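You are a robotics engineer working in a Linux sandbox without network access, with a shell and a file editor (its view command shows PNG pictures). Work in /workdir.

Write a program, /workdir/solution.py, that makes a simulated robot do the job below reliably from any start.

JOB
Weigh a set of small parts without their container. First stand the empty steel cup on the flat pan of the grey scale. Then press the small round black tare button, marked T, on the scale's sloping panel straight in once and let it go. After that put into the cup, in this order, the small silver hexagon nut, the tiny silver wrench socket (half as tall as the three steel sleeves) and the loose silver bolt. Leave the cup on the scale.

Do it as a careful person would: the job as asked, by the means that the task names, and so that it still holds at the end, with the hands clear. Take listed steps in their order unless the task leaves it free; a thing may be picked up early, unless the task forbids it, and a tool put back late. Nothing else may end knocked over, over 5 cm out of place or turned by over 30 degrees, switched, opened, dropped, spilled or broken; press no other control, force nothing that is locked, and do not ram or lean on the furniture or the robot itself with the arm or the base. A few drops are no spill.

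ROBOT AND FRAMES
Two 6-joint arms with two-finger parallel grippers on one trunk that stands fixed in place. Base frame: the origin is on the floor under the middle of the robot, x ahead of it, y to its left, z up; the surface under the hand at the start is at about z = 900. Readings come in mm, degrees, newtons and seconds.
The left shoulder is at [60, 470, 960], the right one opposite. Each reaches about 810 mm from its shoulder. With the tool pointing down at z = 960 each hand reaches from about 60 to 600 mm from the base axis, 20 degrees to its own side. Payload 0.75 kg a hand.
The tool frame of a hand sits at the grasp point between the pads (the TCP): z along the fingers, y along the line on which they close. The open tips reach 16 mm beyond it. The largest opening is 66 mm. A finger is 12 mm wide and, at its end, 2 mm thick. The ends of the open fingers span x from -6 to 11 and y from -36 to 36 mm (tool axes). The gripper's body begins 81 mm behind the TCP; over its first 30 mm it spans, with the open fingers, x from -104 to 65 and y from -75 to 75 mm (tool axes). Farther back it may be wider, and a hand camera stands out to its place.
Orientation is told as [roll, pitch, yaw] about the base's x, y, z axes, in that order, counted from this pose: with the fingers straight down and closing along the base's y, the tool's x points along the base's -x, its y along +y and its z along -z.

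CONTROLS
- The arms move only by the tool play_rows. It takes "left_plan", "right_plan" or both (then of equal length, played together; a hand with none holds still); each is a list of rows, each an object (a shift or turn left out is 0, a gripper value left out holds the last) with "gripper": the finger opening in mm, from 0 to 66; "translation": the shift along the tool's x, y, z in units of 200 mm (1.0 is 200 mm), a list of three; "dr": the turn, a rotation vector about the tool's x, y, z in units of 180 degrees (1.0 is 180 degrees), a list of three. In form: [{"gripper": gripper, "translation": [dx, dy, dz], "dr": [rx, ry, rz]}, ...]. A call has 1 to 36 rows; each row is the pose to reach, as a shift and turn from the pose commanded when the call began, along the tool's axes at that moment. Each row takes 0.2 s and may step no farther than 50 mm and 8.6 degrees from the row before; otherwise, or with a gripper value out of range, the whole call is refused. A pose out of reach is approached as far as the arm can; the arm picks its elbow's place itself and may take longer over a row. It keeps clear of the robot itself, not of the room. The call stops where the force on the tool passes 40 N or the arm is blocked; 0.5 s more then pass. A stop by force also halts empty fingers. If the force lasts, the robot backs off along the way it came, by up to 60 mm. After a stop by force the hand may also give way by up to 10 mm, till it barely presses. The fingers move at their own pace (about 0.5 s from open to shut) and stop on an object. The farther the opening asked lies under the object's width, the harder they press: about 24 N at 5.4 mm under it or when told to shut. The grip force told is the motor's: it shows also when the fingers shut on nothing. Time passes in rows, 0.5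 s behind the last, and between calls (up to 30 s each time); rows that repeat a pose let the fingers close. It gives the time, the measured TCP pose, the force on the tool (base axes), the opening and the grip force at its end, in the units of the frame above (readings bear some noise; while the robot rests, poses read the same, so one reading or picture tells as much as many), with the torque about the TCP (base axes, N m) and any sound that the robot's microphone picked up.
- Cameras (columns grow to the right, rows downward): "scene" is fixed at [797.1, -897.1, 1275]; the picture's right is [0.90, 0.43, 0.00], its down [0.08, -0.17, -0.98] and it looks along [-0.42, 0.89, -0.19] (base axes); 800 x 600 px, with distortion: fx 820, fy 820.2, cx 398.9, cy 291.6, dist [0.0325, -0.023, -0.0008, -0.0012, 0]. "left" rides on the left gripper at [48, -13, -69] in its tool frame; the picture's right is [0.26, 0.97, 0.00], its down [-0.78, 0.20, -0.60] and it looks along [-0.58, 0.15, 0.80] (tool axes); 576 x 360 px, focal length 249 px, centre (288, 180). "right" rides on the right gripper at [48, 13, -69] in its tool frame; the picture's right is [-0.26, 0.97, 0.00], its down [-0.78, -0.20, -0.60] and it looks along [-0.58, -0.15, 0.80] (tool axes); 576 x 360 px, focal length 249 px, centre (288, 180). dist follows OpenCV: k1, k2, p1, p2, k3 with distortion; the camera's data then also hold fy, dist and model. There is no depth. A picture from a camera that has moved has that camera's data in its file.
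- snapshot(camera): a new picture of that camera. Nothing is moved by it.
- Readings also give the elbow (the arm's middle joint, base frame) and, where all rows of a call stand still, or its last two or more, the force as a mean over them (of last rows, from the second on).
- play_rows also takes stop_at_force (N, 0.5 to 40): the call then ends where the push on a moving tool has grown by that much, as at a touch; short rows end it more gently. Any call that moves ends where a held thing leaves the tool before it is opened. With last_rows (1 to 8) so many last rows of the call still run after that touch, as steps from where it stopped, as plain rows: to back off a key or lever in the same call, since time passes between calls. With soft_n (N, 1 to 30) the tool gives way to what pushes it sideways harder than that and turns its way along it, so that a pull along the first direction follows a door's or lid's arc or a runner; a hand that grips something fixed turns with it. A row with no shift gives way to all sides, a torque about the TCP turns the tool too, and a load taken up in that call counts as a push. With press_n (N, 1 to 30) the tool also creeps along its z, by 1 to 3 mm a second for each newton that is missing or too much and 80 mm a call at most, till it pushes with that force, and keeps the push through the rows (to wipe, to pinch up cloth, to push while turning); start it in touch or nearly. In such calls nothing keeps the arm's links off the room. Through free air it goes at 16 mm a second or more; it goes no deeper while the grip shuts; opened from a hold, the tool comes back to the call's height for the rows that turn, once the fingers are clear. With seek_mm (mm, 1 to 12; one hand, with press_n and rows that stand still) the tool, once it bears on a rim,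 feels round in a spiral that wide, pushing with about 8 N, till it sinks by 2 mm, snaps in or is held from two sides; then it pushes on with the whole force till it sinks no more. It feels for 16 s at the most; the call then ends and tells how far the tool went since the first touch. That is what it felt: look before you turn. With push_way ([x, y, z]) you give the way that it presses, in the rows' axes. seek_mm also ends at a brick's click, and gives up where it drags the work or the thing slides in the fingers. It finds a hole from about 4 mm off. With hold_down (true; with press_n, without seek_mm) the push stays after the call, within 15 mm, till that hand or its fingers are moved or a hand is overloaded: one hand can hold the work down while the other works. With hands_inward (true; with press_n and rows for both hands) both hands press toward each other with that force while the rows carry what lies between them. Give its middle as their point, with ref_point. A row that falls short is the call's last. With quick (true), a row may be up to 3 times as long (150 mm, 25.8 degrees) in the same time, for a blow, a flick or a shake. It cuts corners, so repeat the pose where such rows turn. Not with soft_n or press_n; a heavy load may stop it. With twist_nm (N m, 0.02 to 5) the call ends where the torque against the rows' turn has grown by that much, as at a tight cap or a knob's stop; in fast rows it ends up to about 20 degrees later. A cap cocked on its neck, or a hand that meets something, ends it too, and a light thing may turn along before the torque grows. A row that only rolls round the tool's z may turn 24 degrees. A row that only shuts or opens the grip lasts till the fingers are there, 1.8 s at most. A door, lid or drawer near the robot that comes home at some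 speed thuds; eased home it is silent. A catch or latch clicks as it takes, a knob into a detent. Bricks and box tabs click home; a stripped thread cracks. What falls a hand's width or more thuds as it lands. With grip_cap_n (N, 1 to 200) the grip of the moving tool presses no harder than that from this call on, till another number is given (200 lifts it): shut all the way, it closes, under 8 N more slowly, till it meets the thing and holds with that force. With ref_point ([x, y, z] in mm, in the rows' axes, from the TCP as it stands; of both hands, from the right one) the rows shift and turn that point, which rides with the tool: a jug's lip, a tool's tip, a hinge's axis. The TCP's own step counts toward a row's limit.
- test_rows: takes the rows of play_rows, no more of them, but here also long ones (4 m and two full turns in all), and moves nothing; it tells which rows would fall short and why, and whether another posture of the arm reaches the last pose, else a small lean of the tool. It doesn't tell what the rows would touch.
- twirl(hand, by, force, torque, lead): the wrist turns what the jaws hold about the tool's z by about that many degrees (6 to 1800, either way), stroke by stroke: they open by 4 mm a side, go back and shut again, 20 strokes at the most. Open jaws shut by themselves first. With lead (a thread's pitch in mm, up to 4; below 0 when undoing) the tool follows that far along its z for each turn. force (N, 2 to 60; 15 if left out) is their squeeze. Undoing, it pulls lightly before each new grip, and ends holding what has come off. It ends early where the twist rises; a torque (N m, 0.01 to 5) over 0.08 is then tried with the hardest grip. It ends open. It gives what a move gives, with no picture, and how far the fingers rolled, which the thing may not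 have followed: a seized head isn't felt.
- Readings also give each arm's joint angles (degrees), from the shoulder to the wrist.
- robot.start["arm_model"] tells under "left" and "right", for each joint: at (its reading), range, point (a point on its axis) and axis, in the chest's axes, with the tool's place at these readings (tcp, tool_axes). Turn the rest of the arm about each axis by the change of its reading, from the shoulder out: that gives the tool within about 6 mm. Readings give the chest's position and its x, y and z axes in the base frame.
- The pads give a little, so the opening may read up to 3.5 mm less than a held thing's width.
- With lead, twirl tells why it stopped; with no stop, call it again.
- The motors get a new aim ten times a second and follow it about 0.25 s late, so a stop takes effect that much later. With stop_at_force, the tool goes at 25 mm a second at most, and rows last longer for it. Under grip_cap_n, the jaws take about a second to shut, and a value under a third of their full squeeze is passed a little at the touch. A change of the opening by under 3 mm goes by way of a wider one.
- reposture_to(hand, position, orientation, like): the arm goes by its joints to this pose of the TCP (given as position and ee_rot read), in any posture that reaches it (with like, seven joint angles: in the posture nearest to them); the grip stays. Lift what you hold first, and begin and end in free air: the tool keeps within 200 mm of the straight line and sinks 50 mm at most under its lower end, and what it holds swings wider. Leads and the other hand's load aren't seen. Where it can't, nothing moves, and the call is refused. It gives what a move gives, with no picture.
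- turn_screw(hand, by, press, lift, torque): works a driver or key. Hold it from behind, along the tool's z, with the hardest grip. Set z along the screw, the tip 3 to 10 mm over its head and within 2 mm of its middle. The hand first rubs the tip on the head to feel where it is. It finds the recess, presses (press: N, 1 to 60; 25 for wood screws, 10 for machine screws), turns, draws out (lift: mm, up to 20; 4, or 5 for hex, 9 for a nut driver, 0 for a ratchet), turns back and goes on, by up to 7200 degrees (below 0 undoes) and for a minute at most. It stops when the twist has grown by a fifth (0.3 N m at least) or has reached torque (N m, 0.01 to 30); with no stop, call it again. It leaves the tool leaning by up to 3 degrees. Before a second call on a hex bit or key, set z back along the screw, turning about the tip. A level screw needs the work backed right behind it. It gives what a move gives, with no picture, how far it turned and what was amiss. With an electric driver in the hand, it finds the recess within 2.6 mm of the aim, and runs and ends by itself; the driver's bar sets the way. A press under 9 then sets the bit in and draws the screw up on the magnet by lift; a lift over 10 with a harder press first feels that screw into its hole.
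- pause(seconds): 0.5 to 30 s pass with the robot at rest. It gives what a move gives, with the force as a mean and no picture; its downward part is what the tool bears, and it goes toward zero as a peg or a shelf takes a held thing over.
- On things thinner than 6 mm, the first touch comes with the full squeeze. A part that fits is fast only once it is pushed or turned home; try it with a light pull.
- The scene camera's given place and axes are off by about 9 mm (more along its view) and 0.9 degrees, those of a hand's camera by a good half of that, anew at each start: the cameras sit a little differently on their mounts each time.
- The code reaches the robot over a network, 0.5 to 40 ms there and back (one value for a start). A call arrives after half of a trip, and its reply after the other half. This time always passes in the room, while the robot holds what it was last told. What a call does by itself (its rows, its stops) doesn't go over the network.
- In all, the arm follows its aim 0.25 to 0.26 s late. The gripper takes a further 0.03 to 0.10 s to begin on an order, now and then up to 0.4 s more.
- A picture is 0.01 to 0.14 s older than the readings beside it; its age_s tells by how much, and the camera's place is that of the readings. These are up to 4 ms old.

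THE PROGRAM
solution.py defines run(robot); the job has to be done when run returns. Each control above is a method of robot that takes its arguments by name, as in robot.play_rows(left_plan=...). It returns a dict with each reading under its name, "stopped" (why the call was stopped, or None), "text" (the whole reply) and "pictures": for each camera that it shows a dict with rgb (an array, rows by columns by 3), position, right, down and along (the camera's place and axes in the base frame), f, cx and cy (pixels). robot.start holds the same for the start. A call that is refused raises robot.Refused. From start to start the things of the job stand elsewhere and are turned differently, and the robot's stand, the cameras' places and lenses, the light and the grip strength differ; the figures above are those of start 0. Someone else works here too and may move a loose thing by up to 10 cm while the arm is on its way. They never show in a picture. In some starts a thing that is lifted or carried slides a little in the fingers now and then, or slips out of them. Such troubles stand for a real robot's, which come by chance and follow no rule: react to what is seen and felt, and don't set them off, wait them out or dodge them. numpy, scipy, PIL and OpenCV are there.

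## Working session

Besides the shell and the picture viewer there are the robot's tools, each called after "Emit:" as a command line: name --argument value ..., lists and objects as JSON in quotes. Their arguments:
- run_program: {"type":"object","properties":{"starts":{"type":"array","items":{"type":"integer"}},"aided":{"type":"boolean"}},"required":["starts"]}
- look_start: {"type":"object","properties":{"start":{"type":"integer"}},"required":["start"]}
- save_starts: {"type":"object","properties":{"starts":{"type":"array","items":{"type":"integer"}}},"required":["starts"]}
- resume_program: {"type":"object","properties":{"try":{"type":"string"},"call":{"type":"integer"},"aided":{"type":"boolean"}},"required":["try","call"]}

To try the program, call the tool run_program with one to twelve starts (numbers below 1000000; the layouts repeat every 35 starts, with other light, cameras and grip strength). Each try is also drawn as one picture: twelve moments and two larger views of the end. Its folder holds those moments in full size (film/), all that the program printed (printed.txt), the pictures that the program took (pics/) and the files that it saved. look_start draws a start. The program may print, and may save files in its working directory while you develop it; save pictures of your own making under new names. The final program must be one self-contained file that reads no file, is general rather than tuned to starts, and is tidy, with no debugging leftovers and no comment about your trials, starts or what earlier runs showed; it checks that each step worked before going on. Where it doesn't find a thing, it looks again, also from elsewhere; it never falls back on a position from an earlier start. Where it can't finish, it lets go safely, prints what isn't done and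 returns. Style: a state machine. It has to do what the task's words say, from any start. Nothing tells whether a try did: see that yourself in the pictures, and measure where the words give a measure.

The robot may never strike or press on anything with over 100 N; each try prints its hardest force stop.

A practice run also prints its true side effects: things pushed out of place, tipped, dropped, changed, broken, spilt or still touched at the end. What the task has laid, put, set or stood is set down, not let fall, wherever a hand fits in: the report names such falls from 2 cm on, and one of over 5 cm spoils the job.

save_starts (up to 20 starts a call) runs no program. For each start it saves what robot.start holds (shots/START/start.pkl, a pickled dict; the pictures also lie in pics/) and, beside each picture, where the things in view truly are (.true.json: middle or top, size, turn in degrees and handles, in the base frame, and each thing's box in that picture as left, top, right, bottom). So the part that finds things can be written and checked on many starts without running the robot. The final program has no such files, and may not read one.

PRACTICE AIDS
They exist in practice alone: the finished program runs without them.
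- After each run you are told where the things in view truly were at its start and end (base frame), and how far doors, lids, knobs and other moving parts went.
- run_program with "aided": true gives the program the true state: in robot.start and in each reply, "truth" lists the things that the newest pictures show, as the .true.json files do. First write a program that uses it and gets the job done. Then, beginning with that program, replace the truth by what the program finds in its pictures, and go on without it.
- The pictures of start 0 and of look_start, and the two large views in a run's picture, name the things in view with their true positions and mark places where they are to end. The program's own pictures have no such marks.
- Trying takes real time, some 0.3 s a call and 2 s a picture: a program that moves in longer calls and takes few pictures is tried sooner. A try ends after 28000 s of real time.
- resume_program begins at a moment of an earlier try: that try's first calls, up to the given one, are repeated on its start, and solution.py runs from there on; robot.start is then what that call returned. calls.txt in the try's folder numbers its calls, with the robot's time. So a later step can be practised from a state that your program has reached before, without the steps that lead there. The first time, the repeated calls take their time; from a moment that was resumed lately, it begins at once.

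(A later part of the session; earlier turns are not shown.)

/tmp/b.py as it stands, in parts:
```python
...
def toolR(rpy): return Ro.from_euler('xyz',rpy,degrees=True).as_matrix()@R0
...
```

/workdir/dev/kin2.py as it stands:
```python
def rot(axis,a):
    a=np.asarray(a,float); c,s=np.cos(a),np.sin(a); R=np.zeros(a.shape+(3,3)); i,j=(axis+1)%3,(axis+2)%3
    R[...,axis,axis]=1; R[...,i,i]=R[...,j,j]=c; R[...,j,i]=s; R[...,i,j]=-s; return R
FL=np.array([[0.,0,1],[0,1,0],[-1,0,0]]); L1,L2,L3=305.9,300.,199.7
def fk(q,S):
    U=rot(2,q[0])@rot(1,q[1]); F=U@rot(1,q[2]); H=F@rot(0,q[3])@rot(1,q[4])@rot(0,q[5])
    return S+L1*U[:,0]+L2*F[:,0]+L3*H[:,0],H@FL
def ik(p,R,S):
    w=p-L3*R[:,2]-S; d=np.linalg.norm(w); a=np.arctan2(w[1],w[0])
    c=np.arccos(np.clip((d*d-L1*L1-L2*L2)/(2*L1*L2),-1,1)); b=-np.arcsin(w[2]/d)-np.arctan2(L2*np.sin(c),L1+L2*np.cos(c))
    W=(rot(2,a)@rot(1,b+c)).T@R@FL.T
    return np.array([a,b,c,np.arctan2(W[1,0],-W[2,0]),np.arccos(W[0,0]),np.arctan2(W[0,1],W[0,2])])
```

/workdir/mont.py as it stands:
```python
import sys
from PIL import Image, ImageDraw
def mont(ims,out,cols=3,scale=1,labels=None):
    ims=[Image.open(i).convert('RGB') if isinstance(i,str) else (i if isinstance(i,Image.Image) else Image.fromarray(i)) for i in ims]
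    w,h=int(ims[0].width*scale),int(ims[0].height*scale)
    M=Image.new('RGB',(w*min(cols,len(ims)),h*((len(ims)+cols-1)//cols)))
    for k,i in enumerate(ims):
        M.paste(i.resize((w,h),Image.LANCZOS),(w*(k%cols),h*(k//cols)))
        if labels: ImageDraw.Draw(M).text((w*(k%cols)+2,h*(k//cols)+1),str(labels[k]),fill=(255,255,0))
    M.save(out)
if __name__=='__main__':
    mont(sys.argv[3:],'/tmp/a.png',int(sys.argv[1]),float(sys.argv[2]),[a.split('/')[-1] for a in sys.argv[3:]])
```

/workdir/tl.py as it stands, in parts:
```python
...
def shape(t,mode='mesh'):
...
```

Emit:
run_program --starts '[2,3]' --aided true

```text
start 2: the program ran to its end; ended at 65 s after 81 calls; force stops 0; side effects: none; picture: runs/004_start2/film.png
truly, at the start (base frame, mm): steel cup middle [597.0, 164.0, 925.0], turned 111.0 degrees; parts scale pan top [510.0, 400.0, 1005.0], turned -90.0 degrees; parts scale tare button middle [346.0, 340.0, 964.0], slid to -0.0 (shut 0.0, open 2.0); nut middle [287.0, 172.0, 904.0], turned -6.0 degrees; socket middle [268.0, -11.0, 914.0], turned -4.0 degrees; bolt middle [362.0, 17.0, 909.0], turned 2.0 degrees; parts scale middle [490.0, 400.0, 1110.0], turned -90.0 degrees; vee block middle [575.0, -430.0, 944.0], turned -86.0 degrees; vee block middle [560.0, -275.0, 922.0], turned -2.0 degrees; setup block middle [565.0, -675.0, 934.0], turned 2.0 degrees; steel sleeve middle [550.0, -180.0, 927.0], turned -90.0 degrees
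truly, at the end (base frame, mm): steel cup middle [597.0, 164.0, 925.0], turned 111.0 degrees; parts scale pan top [510.0, 400.0, 1005.0], turned -90.0 degrees; parts scale tare button middle [346.0, 340.0, 964.0], slid to -0.0 (shut 0.0, open 2.0); nut middle [287.0, 172.0, 904.0], turned -6.0 degrees; socket middle [268.0, -11.0, 914.0], turned -4.0 degrees; bolt middle [362.0, 17.0, 909.0], turned 2.0 degrees; cracked sleeve middle [548.0, -60.0, 927.0], turned -50.0 degrees; steel sleeve middle [555.0, -120.0, 927.0], turned -70.0 degrees; oil brush middle [620.0, 70.0, 907.0], turned 0.0 degrees; steel blank middle [640.0, -20.0, 906.0], turned -88.0 degrees; steel sleeve middle [550.0, -180.0, 927.0], turned -90.0 degrees; steel blank middle [645.0, -100.0, 906.0], turned -97.0 degrees; steel blank middle [640.0, -180.0, 906.0], turned -86.0 degrees; vee block middle [560.0, -275.0, 922.0], turned -2.0 degrees; vee block middle [575.0, -430.0, 944.0], turned -86.0 degrees; parts scale middle [490.0, 400.0, 1110.0], turned -90.0 degrees
truly, parts that move: parts scale tare button slides from 0 (shut) to 2 (open) mm: -0 at the start, -0 to -0 on the way, -0 at the end

start 3: the program ran to its end; ended at 65 s after 81 calls; force stops 0; side effects: none; picture: runs/004_start3/film.png
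truly, at the start (base frame, mm): steel cup middle [508.0, 104.0, 925.0], turned 10.0 degrees; parts scale pan top [560.0, 350.0, 1005.0], turned -90.0 degrees; parts scale tare button middle [396.0, 290.0, 964.0], slid to -0.0 (shut 0.0, open 2.0); nut middle [441.0, 51.0, 904.0], turned 18.0 degrees; socket middle [475.0, -78.0, 914.0], turned 96.0 degrees; bolt middle [410.0, -77.0, 909.0], turned -171.0 degrees; parts scale middle [540.0, 350.0, 1110.0], turned -90.0 degrees; vee block middle [625.0, -480.0, 944.0], turned -86.0 degrees; vee block middle [610.0, -325.0, 922.0], turned -2.0 degrees; steel sleeve middle [600.0, -230.0, 927.0], turned -90.0 degrees; right bench drawer middle [494.0, -469.0, 754.0], slid to 0.0 (shut 0.0, open 360.0)
truly, at the end (base frame, mm): steel cup middle [508.0, 104.0, 925.0], turned 10.0 degrees; parts scale pan top [560.0, 350.0, 1005.0], turned -90.0 degrees; parts scale tare button middle [396.0, 290.0, 964.0], slid to -0.0 (shut 0.0, open 2.0); nut middle [441.0, 51.0, 904.0], turned 18.0 degrees; socket middle [475.0, -78.0, 914.0], turned 96.0 degrees; bolt middle [410.0, -77.0, 909.0], turned -171.0 degrees; cracked sleeve middle [598.0, -110.0, 927.0], turned -50.0 degrees; oil brush middle [670.0, 20.0, 907.0], turned 0.0 degrees; steel sleeve middle [605.0, -170.0, 927.0], turned -70.0 degrees; steel blank middle [690.0, -70.0, 906.0], turned -88.0 degrees; steel sleeve middle [600.0, -230.0, 927.0], turned -90.0 degrees; steel blank middle [695.0, -150.0, 906.0], turned -97.0 degrees; parts scale middle [540.0, 350.0, 1110.0], turned -90.0 degrees; left bench drawer middle [494.0, 321.0, 754.0], slid to 0.0 (shut 0.0, open 360.0); vee block middle [625.0, -480.0, 944.0], turned -86.0 degrees; vee block middle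 [610.0, -325.0, 922.0], turned -2.0 degrees
truly, parts that move: parts scale tare button slides from 0 (shut) to 2 (open) mm: -0 at the start, -0 to -0 on the way, -0 at the end; right bench drawer slides from 0 (shut) to 360 (open) mm: 0 at the start, 0 to 0 on the way, 0 at the end; left bench drawer slides from 0 (shut) to 360 (open) mm: 0 at the start, 0 to 0 on the way, 0 at the end
```

```bash
cd /workdir; python3 -c "import matplotlib; print(matplotlib.__version__)"; cat dev/base.py dev/kin2.py > /tmp/b.py; cat >> /tmp/b.py <<'E'
import cv2
S=np.array([60.,470,960])
def tau(q,F,T):
    U=rot(2,q[0])@rot(1,q[1]); Fo=U@rot(1,q[2]); G=Fo@rot(0,q[3]); H=G@rot(1,q[4])
    e=L1*U[:,0]/1000; w=e+L2*Fo[:,0]/1000
    ax=[np.array([0,0,1.]),U[:,1],U[:,1],Fo[:,0],G[:,1],H[:,0]]; pt=[0*e,0*e,e,w,w,w]
    return np.array([a@(np.cross(w-p,F)+T) for a,p in zip(ax,pt)])
im=np.full((4*250,6*280,3),255,np.uint8)
for k,run in enumerate(['004_start2','004_start3']):
    D=pickle.load(open(f'runs/{run}/log.pkl','rb'))[1:]
    E=[];T=[]
    for q,row,r in D:
        qm=ik(np.array(r['left_position']),toolR(r['left_ee_rot']),S); E.append(np.degrees(q-qm)); T.append(-tau(qm,r['left_ft_force'],r['left_ft_torque']))
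    E=np.array(E);T=np.array(T)
    for j in range(6):
        x0,y0=j*280,k*500
        cv2.line(im,(x0,y0+125),(x0+270,y0+125),(200,200,200))
        for g in(-1,1): cv2.line(im,(x0,y0+125+g*50),(x0+270,y0+125+g*50),(230,230,230))
        cv2.polylines(im,[np.c_[x0+10+np.arange(81)*3.2,y0+125-E[:,j]*50].astype(np.int32)],False,(0,0,0))
        sc=np.abs(T[:,j]).max()
        cv2.line(im,(x0,y0+375),(x0+270,y0+375),(200,200,200));cv2.line(im,(x0+140,y0+260),(x0+140,y0+490),(200,200,200))
        for i in range(81): cv2.circle(im,(int(x0+140+E[i,j]*55),int(y0+375-T[i,j]/sc*110)),2,[(255,0,0),(0,160,0),(0,0,255)][i//27],-1)
        cv2.putText(im,'%.2f'%sc,(x0+5,y0+280),0,.5,(0,0,0))
    np.set_printoptions(precision=2)
    for b in range(3):
        e=E[27*b:27*b+27]; print('half',(e[9:11].mean(0)-e[17:19].mean(0))/2,'big',(e[[23,25]].mean(0)-e[[21,26]].mean(0))/2,'ctr',(e[9:11].mean(0)+e[17:19].mean(0))/2)
cv2.imwrite('/tmp/a.png',im)
E
python3 /tmp/b.py
```

```text
half [ 0.11  1.13 -0.3   0.27  0.05  0.11] big [ 0.16  1.44 -0.86  0.27  0.52  0.34] ctr [ 0.09 -1.13  0.47 -0.15 -0.42  0.12]
half [ 0.08  1.2  -0.74  0.31  0.31  0.11] big [ 0.19  1.19 -0.85  0.26  0.53  0.24] ctr [ 0.03 -0.32 -0.19  0.07 -0.02  0.11]
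half [ 0.06  1.39 -0.67  0.39  0.36 -0.07] big [ 0.12  1.3  -0.53  0.33  0.22  0.21] ctr [-0.07 -1.06  0.26 -0.01 -0.42 -0.11]
half [ 0.12  1.31 -0.39  0.19  0.22  0.12] big [ 0.12  1.29 -0.53  0.26  0.31  0.2 ] ctr [-0.05 -0.89  0.25  0.12 -0.17  0.  ]
half [ 0.1   1.12 -0.63  0.2   0.36  0.03] big [ 0.24  1.1  -0.63  0.29  0.42  0.32] ctr [-0.06 -0.17 -0.28  0.08  0.2  -0.03]
half [ 0.12  1.22 -0.33  0.22  0.1   0.09] big [ 0.17  1.33 -0.53  0.32  0.34  0.3 ] ctr [-0.03 -1.01  0.24  0.09 -0.28 -0.07]Traceback (most recent call last):
  File "<string>", line 1, in <module>
    import matplotlib; print(matplotlib.__version__)
    ^^^^^^^^^^^^^^^^^
ModuleNotFoundError: No module named 'matplotlib'
```

View /tmp/a.png

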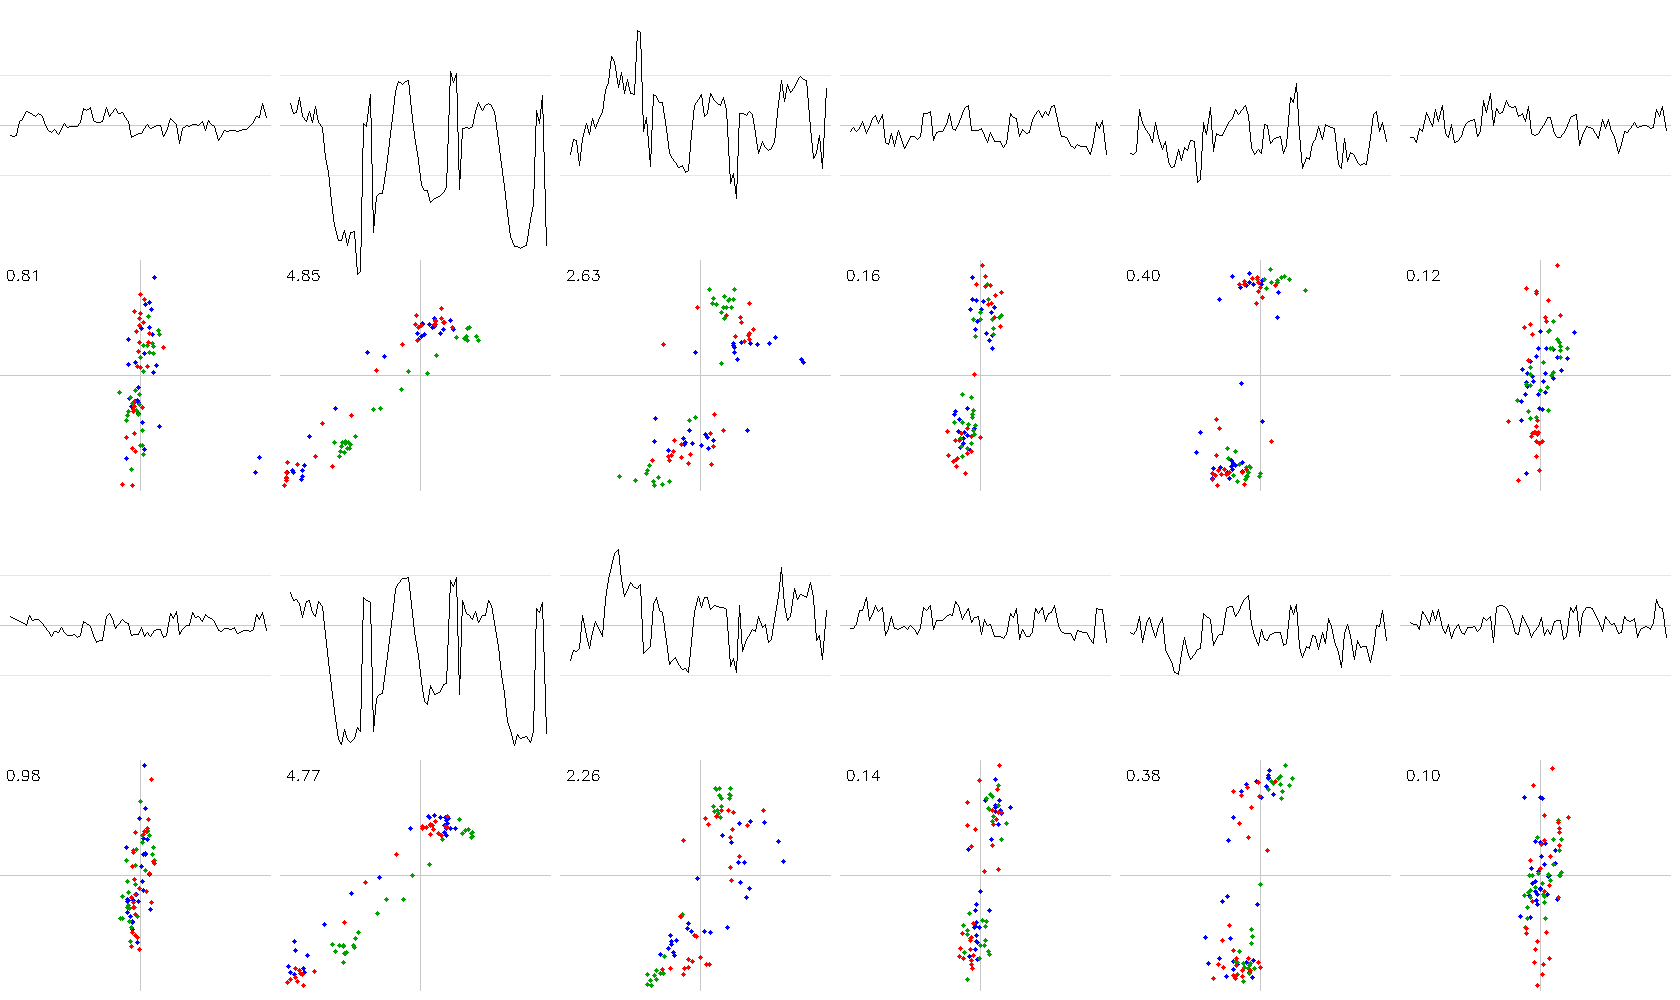

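```bash
mkdir -p /workdir/src; cd /workdir; cat > src/a_head.py <<'E'
import cv2
import numpy as np
from scipy.optimize import least_squares
from scipy.spatial.transform import Rotation

BENCH_Z = 900.0
E
cat > src/b_kin.py <<'E'


# --------------------------------------------------------------------------
# Kinematics. A pose is [x, y, z, roll, pitch, yaw], as in the readings.
# --------------------------------------------------------------------------

UPPER_ARM, FOREARM, HAND = 305.9, 300.0, 199.7
WRIST_REACH = 594.0
FLANGE = np.array([[0.0, 0, 1], [0, 1, 0], [-1, 0, 0]])
FINGERS_DOWN = np.diag([-1.0, 1, -1])


def turn(axis, degrees):
    """Rotation matrices about the x, y or z axis (0, 1, 2)."""
    angle = np.radians(degrees)
    i, j = (axis + 1) % 3, (axis + 2) % 3
    matrix = np.zeros(np.shape(angle) + (3, 3))
    matrix[..., axis, axis] = 1
    matrix[..., i, i] = matrix[..., j, j] = np.cos(angle)
    matrix[..., j, i] = np.sin(angle)
    matrix[..., i, j] = -np.sin(angle)
    return matrix


def wrap(degrees, period=360.0):
    return (degrees + period / 2) % period - period / 2


def bearing(vector):
    return np.degrees(np.arctan2(vector[..., 1], vector[..., 0]))


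def tool_axes(pose):
    pose = np.asarray(pose, float)
    return turn(2, pose[..., 5]) @ turn(1, pose[..., 4]) @ turn(0, pose[..., 3]) @ FINGERS_DOWN


def forward(joints, shoulder):
    """Place and axes of the tool for six joint angles."""
    upper = turn(2, joints[0]) @ turn(1, joints[1])
    fore = upper @ turn(1, joints[2])
    hand = fore @ turn(0, joints[3]) @ turn(1, joints[4]) @ turn(0, joints[5])
    place = shoulder + UPPER_ARM * upper[:, 0] + FOREARM * fore[:, 0] + HAND * hand[:, 0]
    return place, hand @ FLANGE


def inverse(place, axes, shoulder):
    """Joint angles, elbow up, for places and axes of the tool."""
    wrist = place - HAND * axes[..., 2] - shoulder
    span = np.linalg.norm(wrist, axis=-1)
    bend = np.arccos(np.clip((span**2 - UPPER_ARM**2 - FOREARM**2) / (2 * UPPER_ARM * FOREARM), -1, 1))
    rise = np.arcsin(wrist[..., 2] / span) + np.arctan2(FOREARM * np.sin(bend), UPPER_ARM + FOREARM * np.cos(bend))
    fore = turn(2, bearing(wrist)) @ turn(1, np.degrees(bend - rise))
    rest = np.swapaxes(fore, -1, -2) @ axes @ FLANGE.T
    return np.degrees(np.stack([
        np.radians(bearing(wrist)), -rise, bend,
        np.arctan2(rest[..., 1, 0], -rest[..., 2, 0]),
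        np.arccos(np.clip(rest[..., 0, 0], -1, 1)),
        np.arctan2(rest[..., 0, 1], rest[..., 0, 2])], -1))
E
cat > dev/arm0.py <<'E'

STICKING = np.array([0.1, 1.1, 0.45, 0.2, 0.22, 0.12])
LOG=[]
np.set_printoptions(precision=1,suppress=True,linewidth=200)
class Arm:
    def __init__(self, robot, side):
        self.robot, self.side = robot, side
        start = robot.start
        self.shoulder = np.add(start["chest position"], start["arm_model"][side]["point"][1])
        self.read(start)
        self.goal = self.pose.copy()
        self.aim = (self.pose[:3], tool_axes(self.pose))
        self.slack = np.zeros(6)
        self.trim = np.zeros(6)

    def read(self, reply):
        self.reply = reply
        self.pose = self.unwound(np.r_[reply[self.side + "_position"], reply[self.side + "_ee_rot"]])
        self.gap = reply[self.side + "_finger_gap"]
        self.force = np.array(reply[self.side + "_ft_force"])

    def outward(self, place):
        return bearing(np.asarray(place)[..., :2] - self.shoulder[:2])

    def unwound(self, pose):
        pose = np.array(pose, float)
        roll = inverse(pose[:3], tool_axes(pose), self.shoulder)[5]
        near = self.outward(pose) - roll
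        pose[5] = near + wrap(pose[5] - near)
        return pose

    def within_reach(self, pose):
        pose = np.array(pose, float)
        wrist = pose[:3] - HAND * tool_axes(pose)[:, 2] - self.shoulder
        level = np.hypot(*wrist[:2])
        excess = level - np.sqrt(WRIST_REACH**2 - wrist[2]**2)
        pose[:2] -= max(excess, 0) * wrist[:2] / level
        return pose

    def play(self, poses, gripper=None, **options):
        joints = inverse(self.pose[:3], tool_axes(self.pose), self.shoulder)
        origin, axes = self.aim
        rows, aims = [], [self.aim]
        for pose in poses:
            wanted = inverse(pose[:3], tool_axes(pose), self.shoulder)
            self.slack = np.clip(self.slack + (wanted - joints) / 0.08, -1, 1)
            joints = wanted
            trimmed = pose + self.trim
            trimmed[2] += 0.03 * (np.hypot(*(pose[:2] - self.shoulder[:2])) - 270)
            place, turned = forward(inverse(trimmed[:3], tool_axes(trimmed), self.shoulder) + self.slack * STICKING, self.shoulder)
            aims.append((place, turned))
            rows.append({"translation": (axes.T @ (place - origin) / 200).tolist(),
                         "dr": (Rotation.from_matrix(axes.T @ turned).as_rotvec() / np.pi).tolist()})
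        if gripper is not None:
            rows[0]["gripper"] = float(gripper)
        reply = self.robot.play_rows(**{self.side + "_plan": rows}, **options)
        self.read(reply)
        self.aim, self.goal = aims[-1], np.array(poses[-1])
        LOG.append(('move',self.side,reply,self.goal))
        print(self.side,len(rows),'goal',self.goal,'err',self.pose-self.goal,'trim',self.trim,'F',self.force,self.gap,reply['stopped'] or '', reply.get('sound',''))
        if reply["stopped"]:
            self.aim=(self.pose[:3], tool_axes(self.pose)); self.goal=self.pose.copy()
        return reply

    def line(self, start, end, pace):
        change = end - start
        count = int(np.ceil(max(np.linalg.norm(change[:3]) / pace, np.abs(change[3:]).sum() / 6.0, 1)))
        return [self.within_reach(start + change * (k + 1) / count) for k in range(count)]

    def move(self, *stations, pace=25.0, gripper=None, settle=0):
        path, last = [], self.goal
        for station in stations:
            station = self.unwound(station)
            path += self.line(last, station, pace); last = station
        for k in range(0, len(path), 36):
            self.play(path[k:k + 36], gripper)
        for _ in range(settle + 1):
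            error = self.goal - self.pose
            self.trim += error * [.7, .7, .7, .4, .4, .4]
            if np.linalg.norm(error[:3]) < 1.2 or _ == settle: break
            self.play([self.goal])

    def travel(self, pose, height=1080, **kw):
        a, b = self.goal.copy(), np.array(pose, float)
        a[2] = max(a[2], height); b[2] = max(b[2], height)
        self.move(a, b, pose, **kw)

    def grip(self, gap, **kw):
        r=self.robot.play_rows(**{self.side + "_plan": [{"gripper": gap}]}, **kw); self.read(r); LOG.append(('grip',self.side,r,gap)); return r

    def snap(self, tag, cam=None):
        r=self.robot.snapshot(camera=cam or self.side); LOG.append(('snap',cam or self.side,r,tag,self.gap,self.pose.copy()))
        for t in r.get('truth',[]): TR[t['name']]=t
        return r
TR={}
E
cat > dev/e3.py <<'E'
import pickle
def lean_for(a,p,z):
    r=np.hypot(*(np.array(p[:2])-a.shoulder[:2]))
    for l in range(0,45,2):
        if np.hypot(r-HAND*np.sin(np.radians(l)),z+HAND*np.cos(np.radians(l))-960)<586: return l
    return 99
def run(robot):
    L,R=Arm(robot,'left'),Arm(robot,'right')
    LOG.append(('start',None,robot.start))
    for t in robot.start['truth']: TR[t['name']]=t
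    rng=np.random.default_rng(int(L.pose[0]*10))
    try:
        R.travel([330,-120,1080,0,0,30]); R.snap('survey')
        R.travel([420,-90,1080,0,30,-115]); R.snap('survey')
        def visit(a,n,zs):
            c=np.array(TR[n]['centre']); l=lean_for(a,c,zs[0])
            if l>32: return
            flip=rng.random()<.6 and TR['parts scale']['centre'][1]-c[1]>290
            if n=='bolt': l=max(l,26)
            o=a.outward(c)
            ori=[0,l,o+(160 if a is L else -160)] if flip else [0,-l,o]
            for i,z in enumerate(zs):
                (a.travel if i==0 else a.move)(np.r_[c[:2],z,ori],settle=1); a.snap(n)
        visit(R,'bolt',[1000,965,945])
        R.travel([300,-470,1150,0,0,-90])
        for p in ([250,60,1080,0,0,0],[380,110,1080,0,0,-10],[420,0,1080,0,30,110],[330,120,1090,0,30,110],[520,170,1100,0,30,125]):
            L.travel(p); L.snap('survey')
        visit(L,'nut',[1000,965,942]); visit(L,'socket',[1000,975,955]); visit(L,'steel cup',[1040,1005,985])
        b=np.array(TR['parts scale tare button']['handles'][0]); ax=np.array([.51,0,-.86])
        for i,d in enumerate([130,70,36]):
            (L.travel if i==0 else L.move)(np.r_[b-ax*d,0,-30.7,0],settle=1); L.snap('button')
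        s=np.array(TR['parts scale']['centre'])
        L.travel([s[0]-30,s[1],1060,0,20,140])
        for g in (66,48,32,18,10,0): L.grip(g); L.snap('fingers')
        L.grip(66)
        L.travel([s[0]-100,s[1],1200,0,-60,0]); L.snap('display')
    finally: pickle.dump(LOG,open('log.pkl','wb'))
E
cat src/a_head.py src/b_kin.py dev/arm0.py dev/e3.py > solution.py
```

```text
(no output)
```

Emit:
run_program --starts '[3]' --aided true

```text
start 3: the program ran to its end; ended at 86 s after 65 calls; force stops 0; side effects: none; picture: runs/005_start3/film.png
truly, at the start (base frame, mm): steel cup middle [508.0, 104.0, 925.0], turned 10.0 degrees; parts scale pan top [560.0, 350.0, 1005.0], turned -90.0 degrees; parts scale tare button middle [396.0, 290.0, 964.0], slid to -0.0 (shut 0.0, open 2.0); nut middle [441.0, 51.0, 904.0], turned 18.0 degrees; socket middle [475.0, -78.0, 914.0], turned 96.0 degrees; bolt middle [410.0, -77.0, 909.0], turned -171.0 degrees; parts scale middle [540.0, 350.0, 1110.0], turned -90.0 degrees; vee block middle [625.0, -480.0, 944.0], turned -86.0 degrees; vee block middle [610.0, -325.0, 922.0], turned -2.0 degrees; steel sleeve middle [600.0, -230.0, 927.0], turned -90.0 degrees; right bench drawer middle [494.0, -469.0, 754.0], slid to 0.0 (shut 0.0, open 360.0)
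truly, at the end (base frame, mm): steel cup middle [508.0, 104.0, 925.0], turned 10.0 degrees; parts scale pan top [560.0, 350.0, 1005.0], turned -90.0 degrees; parts scale tare button middle [396.0, 290.0, 964.0], slid to -0.0 (shut 0.0, open 2.0); nut middle [441.0, 51.0, 904.0], turned 18.0 degrees; socket middle [475.0, -78.0, 914.0], turned 96.0 degrees; bolt middle [361.0, -159.0, 909.0], turned -171.0 degrees; parts scale middle [540.0, 350.0, 1110.0], turned -90.0 degrees; hand brush middle [389.0, 650.0, 939.0], turned 0.0 degrees; steel sleeve middle [600.0, -230.0, 927.0], turned -90.0 degrees; wire wheel deburrer plug middle [650.0, 687.0, 985.0], turned 0.0 degrees
truly, parts that move: parts scale tare button slides from 0 (shut) to 2 (open) mm: -0 at the start, -0 to -0 on the way, -0 at the end; right bench drawer slides from 0 (shut) to 360 (open) mm: 0 at the start, 0 to 0 on the way, 0 at the end; left bench drawer slides from 0 (shut) to 360 (open) mm: 0 at the start, 0 to 0 on the way, 0 at the end; wire wheel turns from 0 (shut) to 360 (open) degrees: 0 at the start, 0 to 0 on the way, 0 at the end
.5  1.  -0. ] F [ 5.2 -6.5  6.3] 65.9  
left 1 goal [441.   51.  942.    0.   10.  112.3] err [ 1.9  1.   2.7 -0.4  0.2  0.1] trim [ 0.6  0.3  1.  -0.6  1.  -0.1] F [-18.4  20.5  -5.6] 65.9  
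left 36 goal [ 500.3  110.3 1080.     0.   -18.   -39.2] err [ 2.2 -3.1 -1.5 -0.6  1.6  0. ] trim [-0.8 -0.4 -0.9 -0.4  0.9 -0.1] F [ 7.3 -6.4  7.1] 65.9  
left 2 goal [ 508.   104.  1040.     0.   -18.   -39.2] err [ 1.4 -1.8 -3.3 -0.5  2.4  0.1] trim [-0.8 -0.4 -0.9 -0.4  0.9 -0.1] F [ 27.5 -23.4  10.7] 65.9  
left 1 goal [ 508.   104.  1040.     0.   -18.   -39.2] err [-0.1 -0.4 -0.6 -0.4  1.2 -0.3] trim [-1.7  0.9  1.4 -0.2 -0.1 -0.2] F [ 26.8 -22.   10.8] 65.9  
left 2 goal [ 508.   104.  1005.     0.   -18.   -39.2] err [-0.1  1.3 -0.8  0.   0.7  0.1] trim [-1.7  1.2  1.8 -0.  -0.6 -0.1] F [ 25.5 -19.3   7. ] 65.9  
left 1 goal [ 508.   104.  1005.     0.   -18.   -39.2] err [-0.8  1.3 -1.   0.   0.6  0.1] trim [-1.6  0.3  2.4 -0.  -0.8 -0.1] F [10.4 -8.4 -2. ] 65.9  
left 1 goal [508.  104.  985.    0.  -18.  -39.2] err [-0.2 -0.1  3.5  0.   0.2 -0.1] trim [-1.  -0.6  3.1 -0.  -1.1 -0.2] F [ 21.7 -18.    5.6] 65.9  
left 1 goal [508.  104.  985.    0.  -18.  -39.2] err [-0.4 -0.1 -1.3  0.   0.3 -0.1] trim [-0.9 -0.6  0.6 -0.  -1.2 -0.1] F [ 23.8 -18.9   4.5] 65.9  
left 16 goal [ 329.7  290.  1077.8    0.   -30.7    0. ] err [-1.1 -0.4  2.9 -0.3 -1.3  0.2] trim [-0.6 -0.5  1.5 -0.  -1.3 -0.1] F [10.4 -9.2  5.7] 65.9  
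left 1 goal [ 329.7  290.  1077.8    0.   -30.7    0. ] err [-0.8 -0.4 -0.9 -0.1 -0.4 -0. ] trim [ 0.1 -0.2 -0.5  0.1 -0.8 -0.2] F [-6.3  4.8 -3. ] 65.9  
left 3 goal [ 360.3  290.  1026.2    0.   -30.7    0. ] err [-0.4  0.1  0.5 -0.1  0.   0.1] trim [ 0.7  0.1  0.1  0.1 -0.6 -0.2] F [ 0.  -1.2  6.7] 65.9  
left 2 goal [377.6 290.  997.    0.  -30.7  -0. ] err [-0.4 -0.4 -0.1  0.2  0.  -0.2] trim [ 1.  -0.  -0.2  0.2 -0.6 -0.2] F [ 0.  -2.5  6.9] 65.9  
left 36 goal [ 510.  350. 1080.    0.   20.  140.] err [ 1.9  2.1 -0.5  1.1 -1.4  0.2] trim [ 1.3  0.3 -0.2  0.1 -0.6 -0.2] F [20.5 -4.6  7. ] 65.9  
left 1 goal [ 510.  350. 1060.    0.   20.  140.] err [ 1.7  2.3  0.2  0.8 -1.1  0.4] trim [ 1.3  0.3 -0.2  0.1 -0.6 -0.2] F [19.5 -3.7  6. ] 65.9  
left 36 goal [ 443.8  350.  1193.5    0.   -55.7    7.6] err [-1.  -0.8  1.8 -1.1  0.5  0.6] trim [ 0.1 -1.3 -0.3 -0.2 -0.2 -0.3] F [10.5 -9.3  8. ] 65.6  
left 3 goal [ 440.  350. 1200.    0.  -60.   -0.] err [-1.6 -0.2  2.3 -1.3  0.2  0.6] trim [ 0.1 -1.3 -0.3 -0.2 -0.2 -0.3] F [11.  -8.9  8.6] 65.6
```

```bash
cd /workdir; cat > snaps.py <<'E'
import sys,pickle,glob
from mont import mont
def load(run): return pickle.load(open(glob.glob(f'runs/{int(run):03d}_*/log.pkl')[0],'rb'))
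def snaps(run): return [e for e in load(run) if e[0]=='snap']
if __name__=='__main__':
    S=list(enumerate(snaps(sys.argv[1])))
    if len(sys.argv)>4: S=[S[i] for i in eval(sys.argv[4])]
    mont([e[2]['pictures'][e[1]]['rgb'] for i,e in S],'/tmp/a.png',int(sys.argv[2]),float(sys.argv[3]),[f'{i} {e[1]} {e[3]}' for i,e in S])
E
python3 snaps.py 5 4 0.8
```

```text
(no output)
```

View /tmp/a.png

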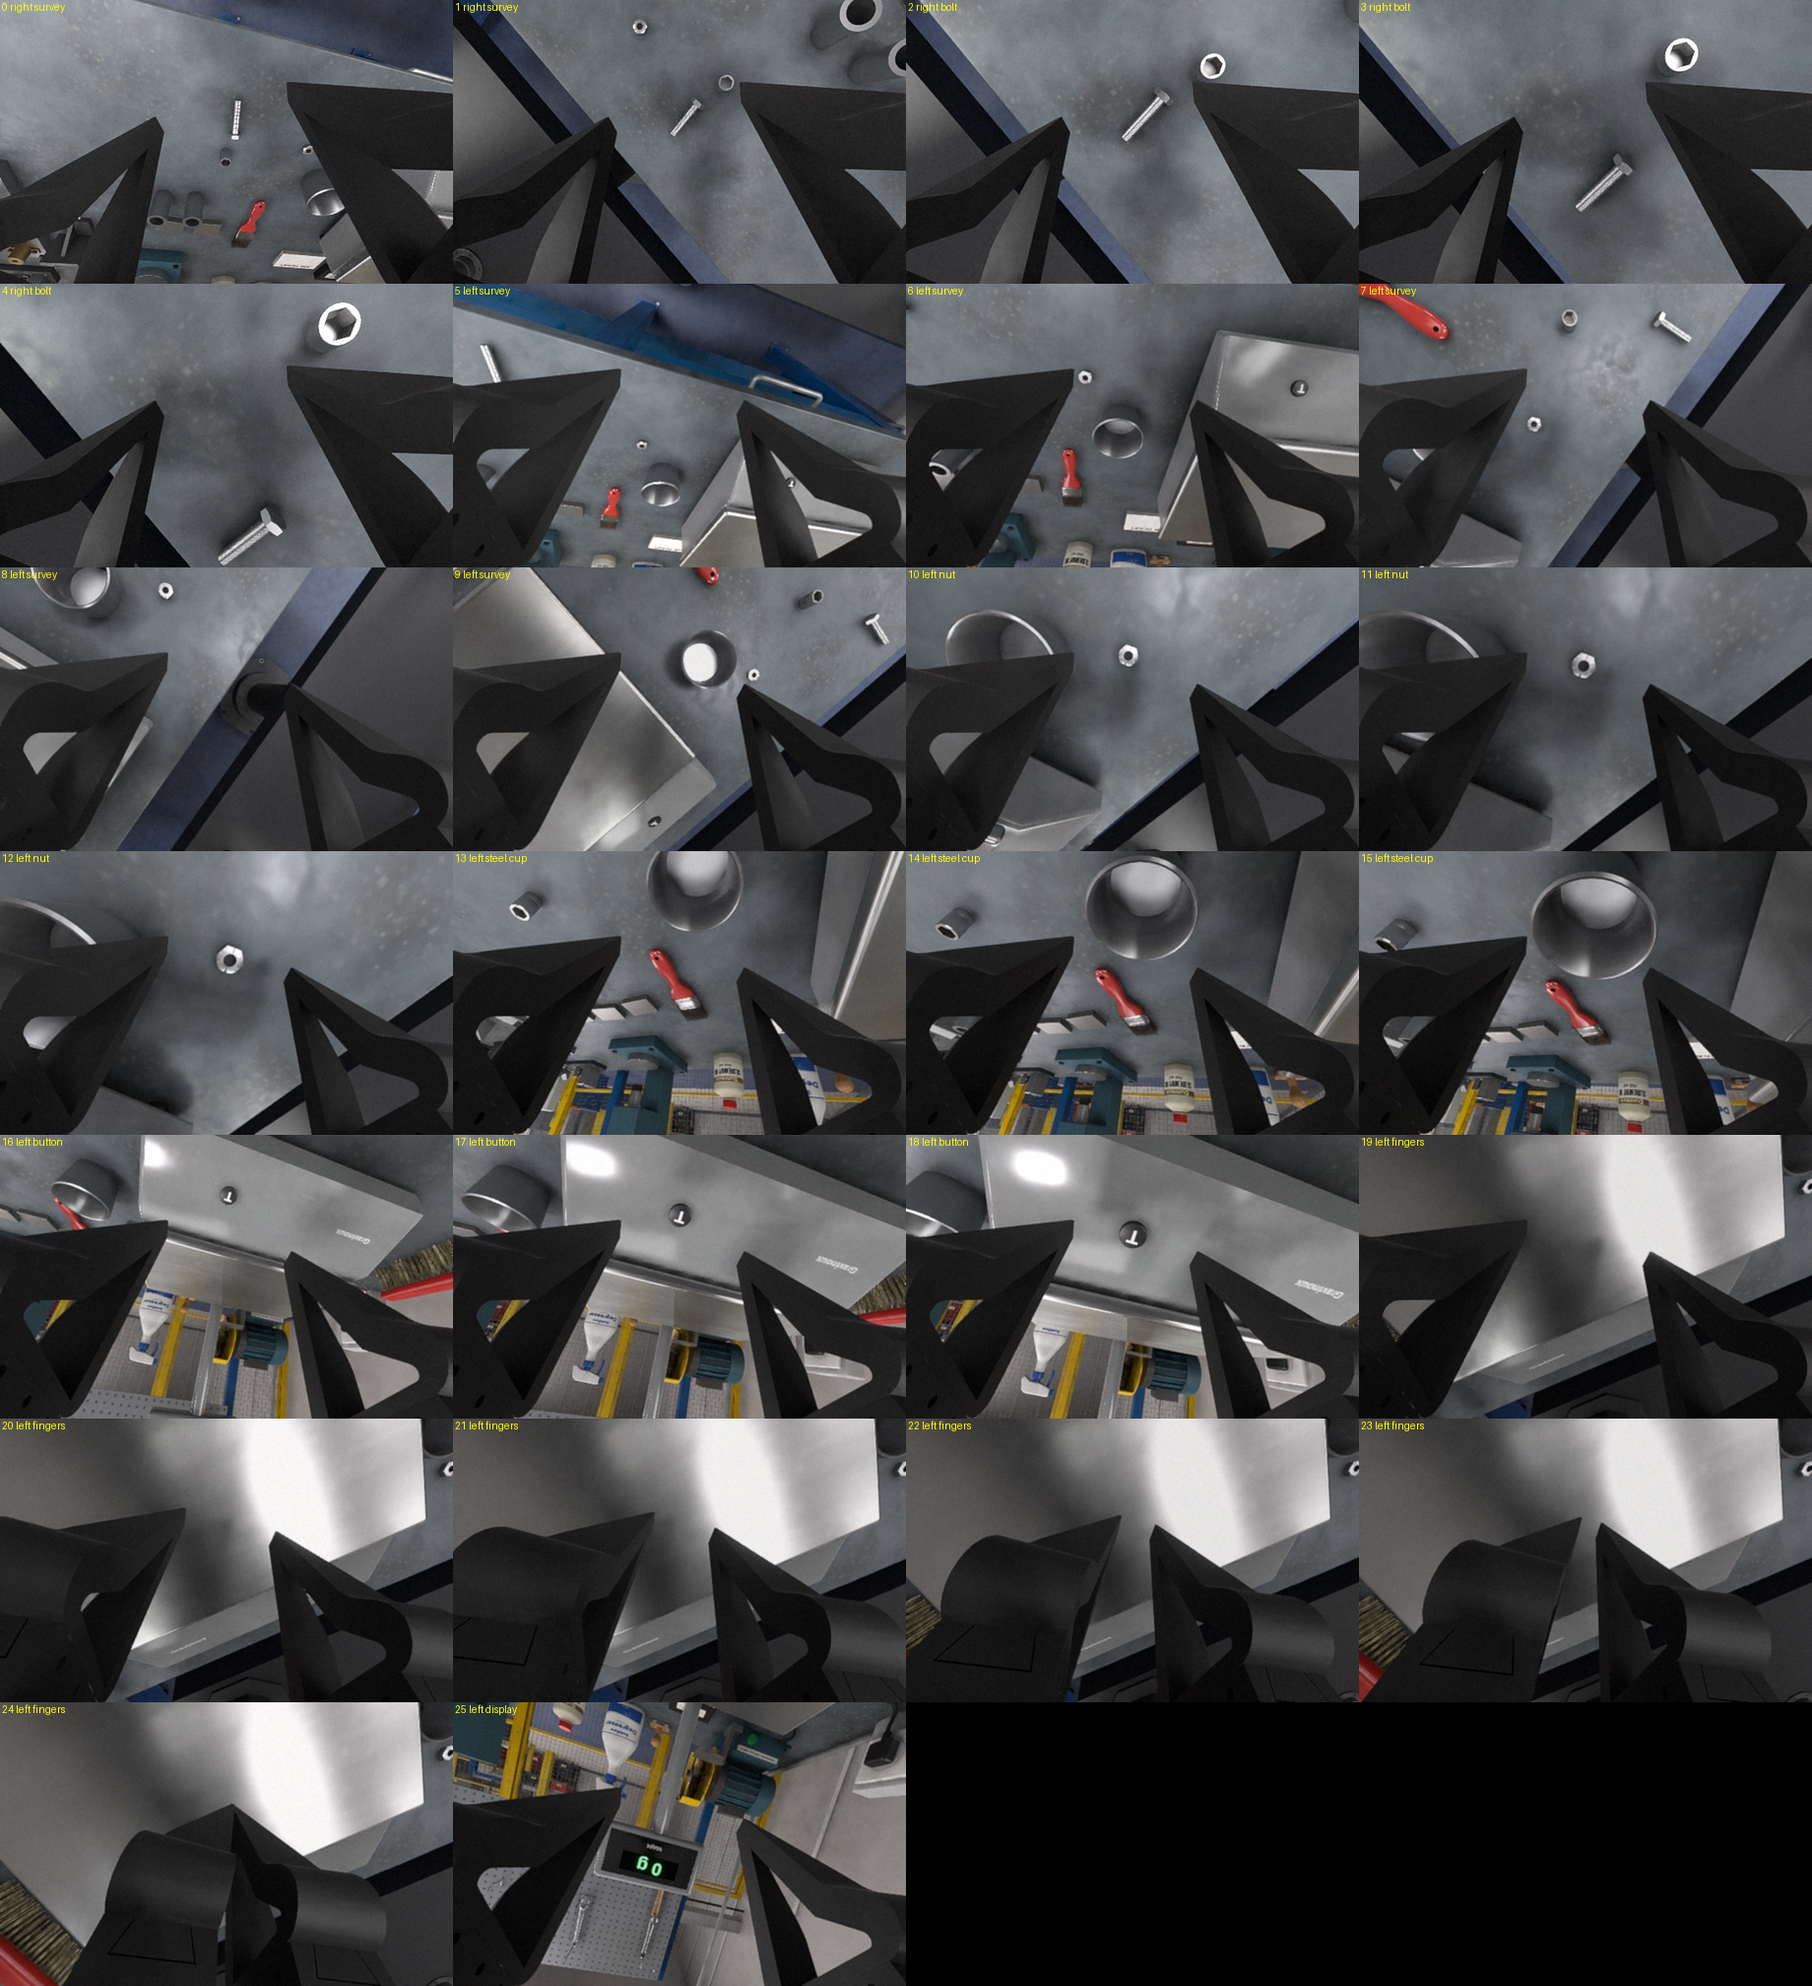

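```bash
cd /workdir; sed -i "s/^LOG=\[\]$/LOG=[]\n_out=open('trace.txt','w',buffering=1)\nimport functools\nprint=functools.partial(print,file=_out)/" dev/arm0.py; cat src/a_head.py src/b_kin.py dev/arm0.py dev/e3.py > solution.py
```

```text
(no output)
```

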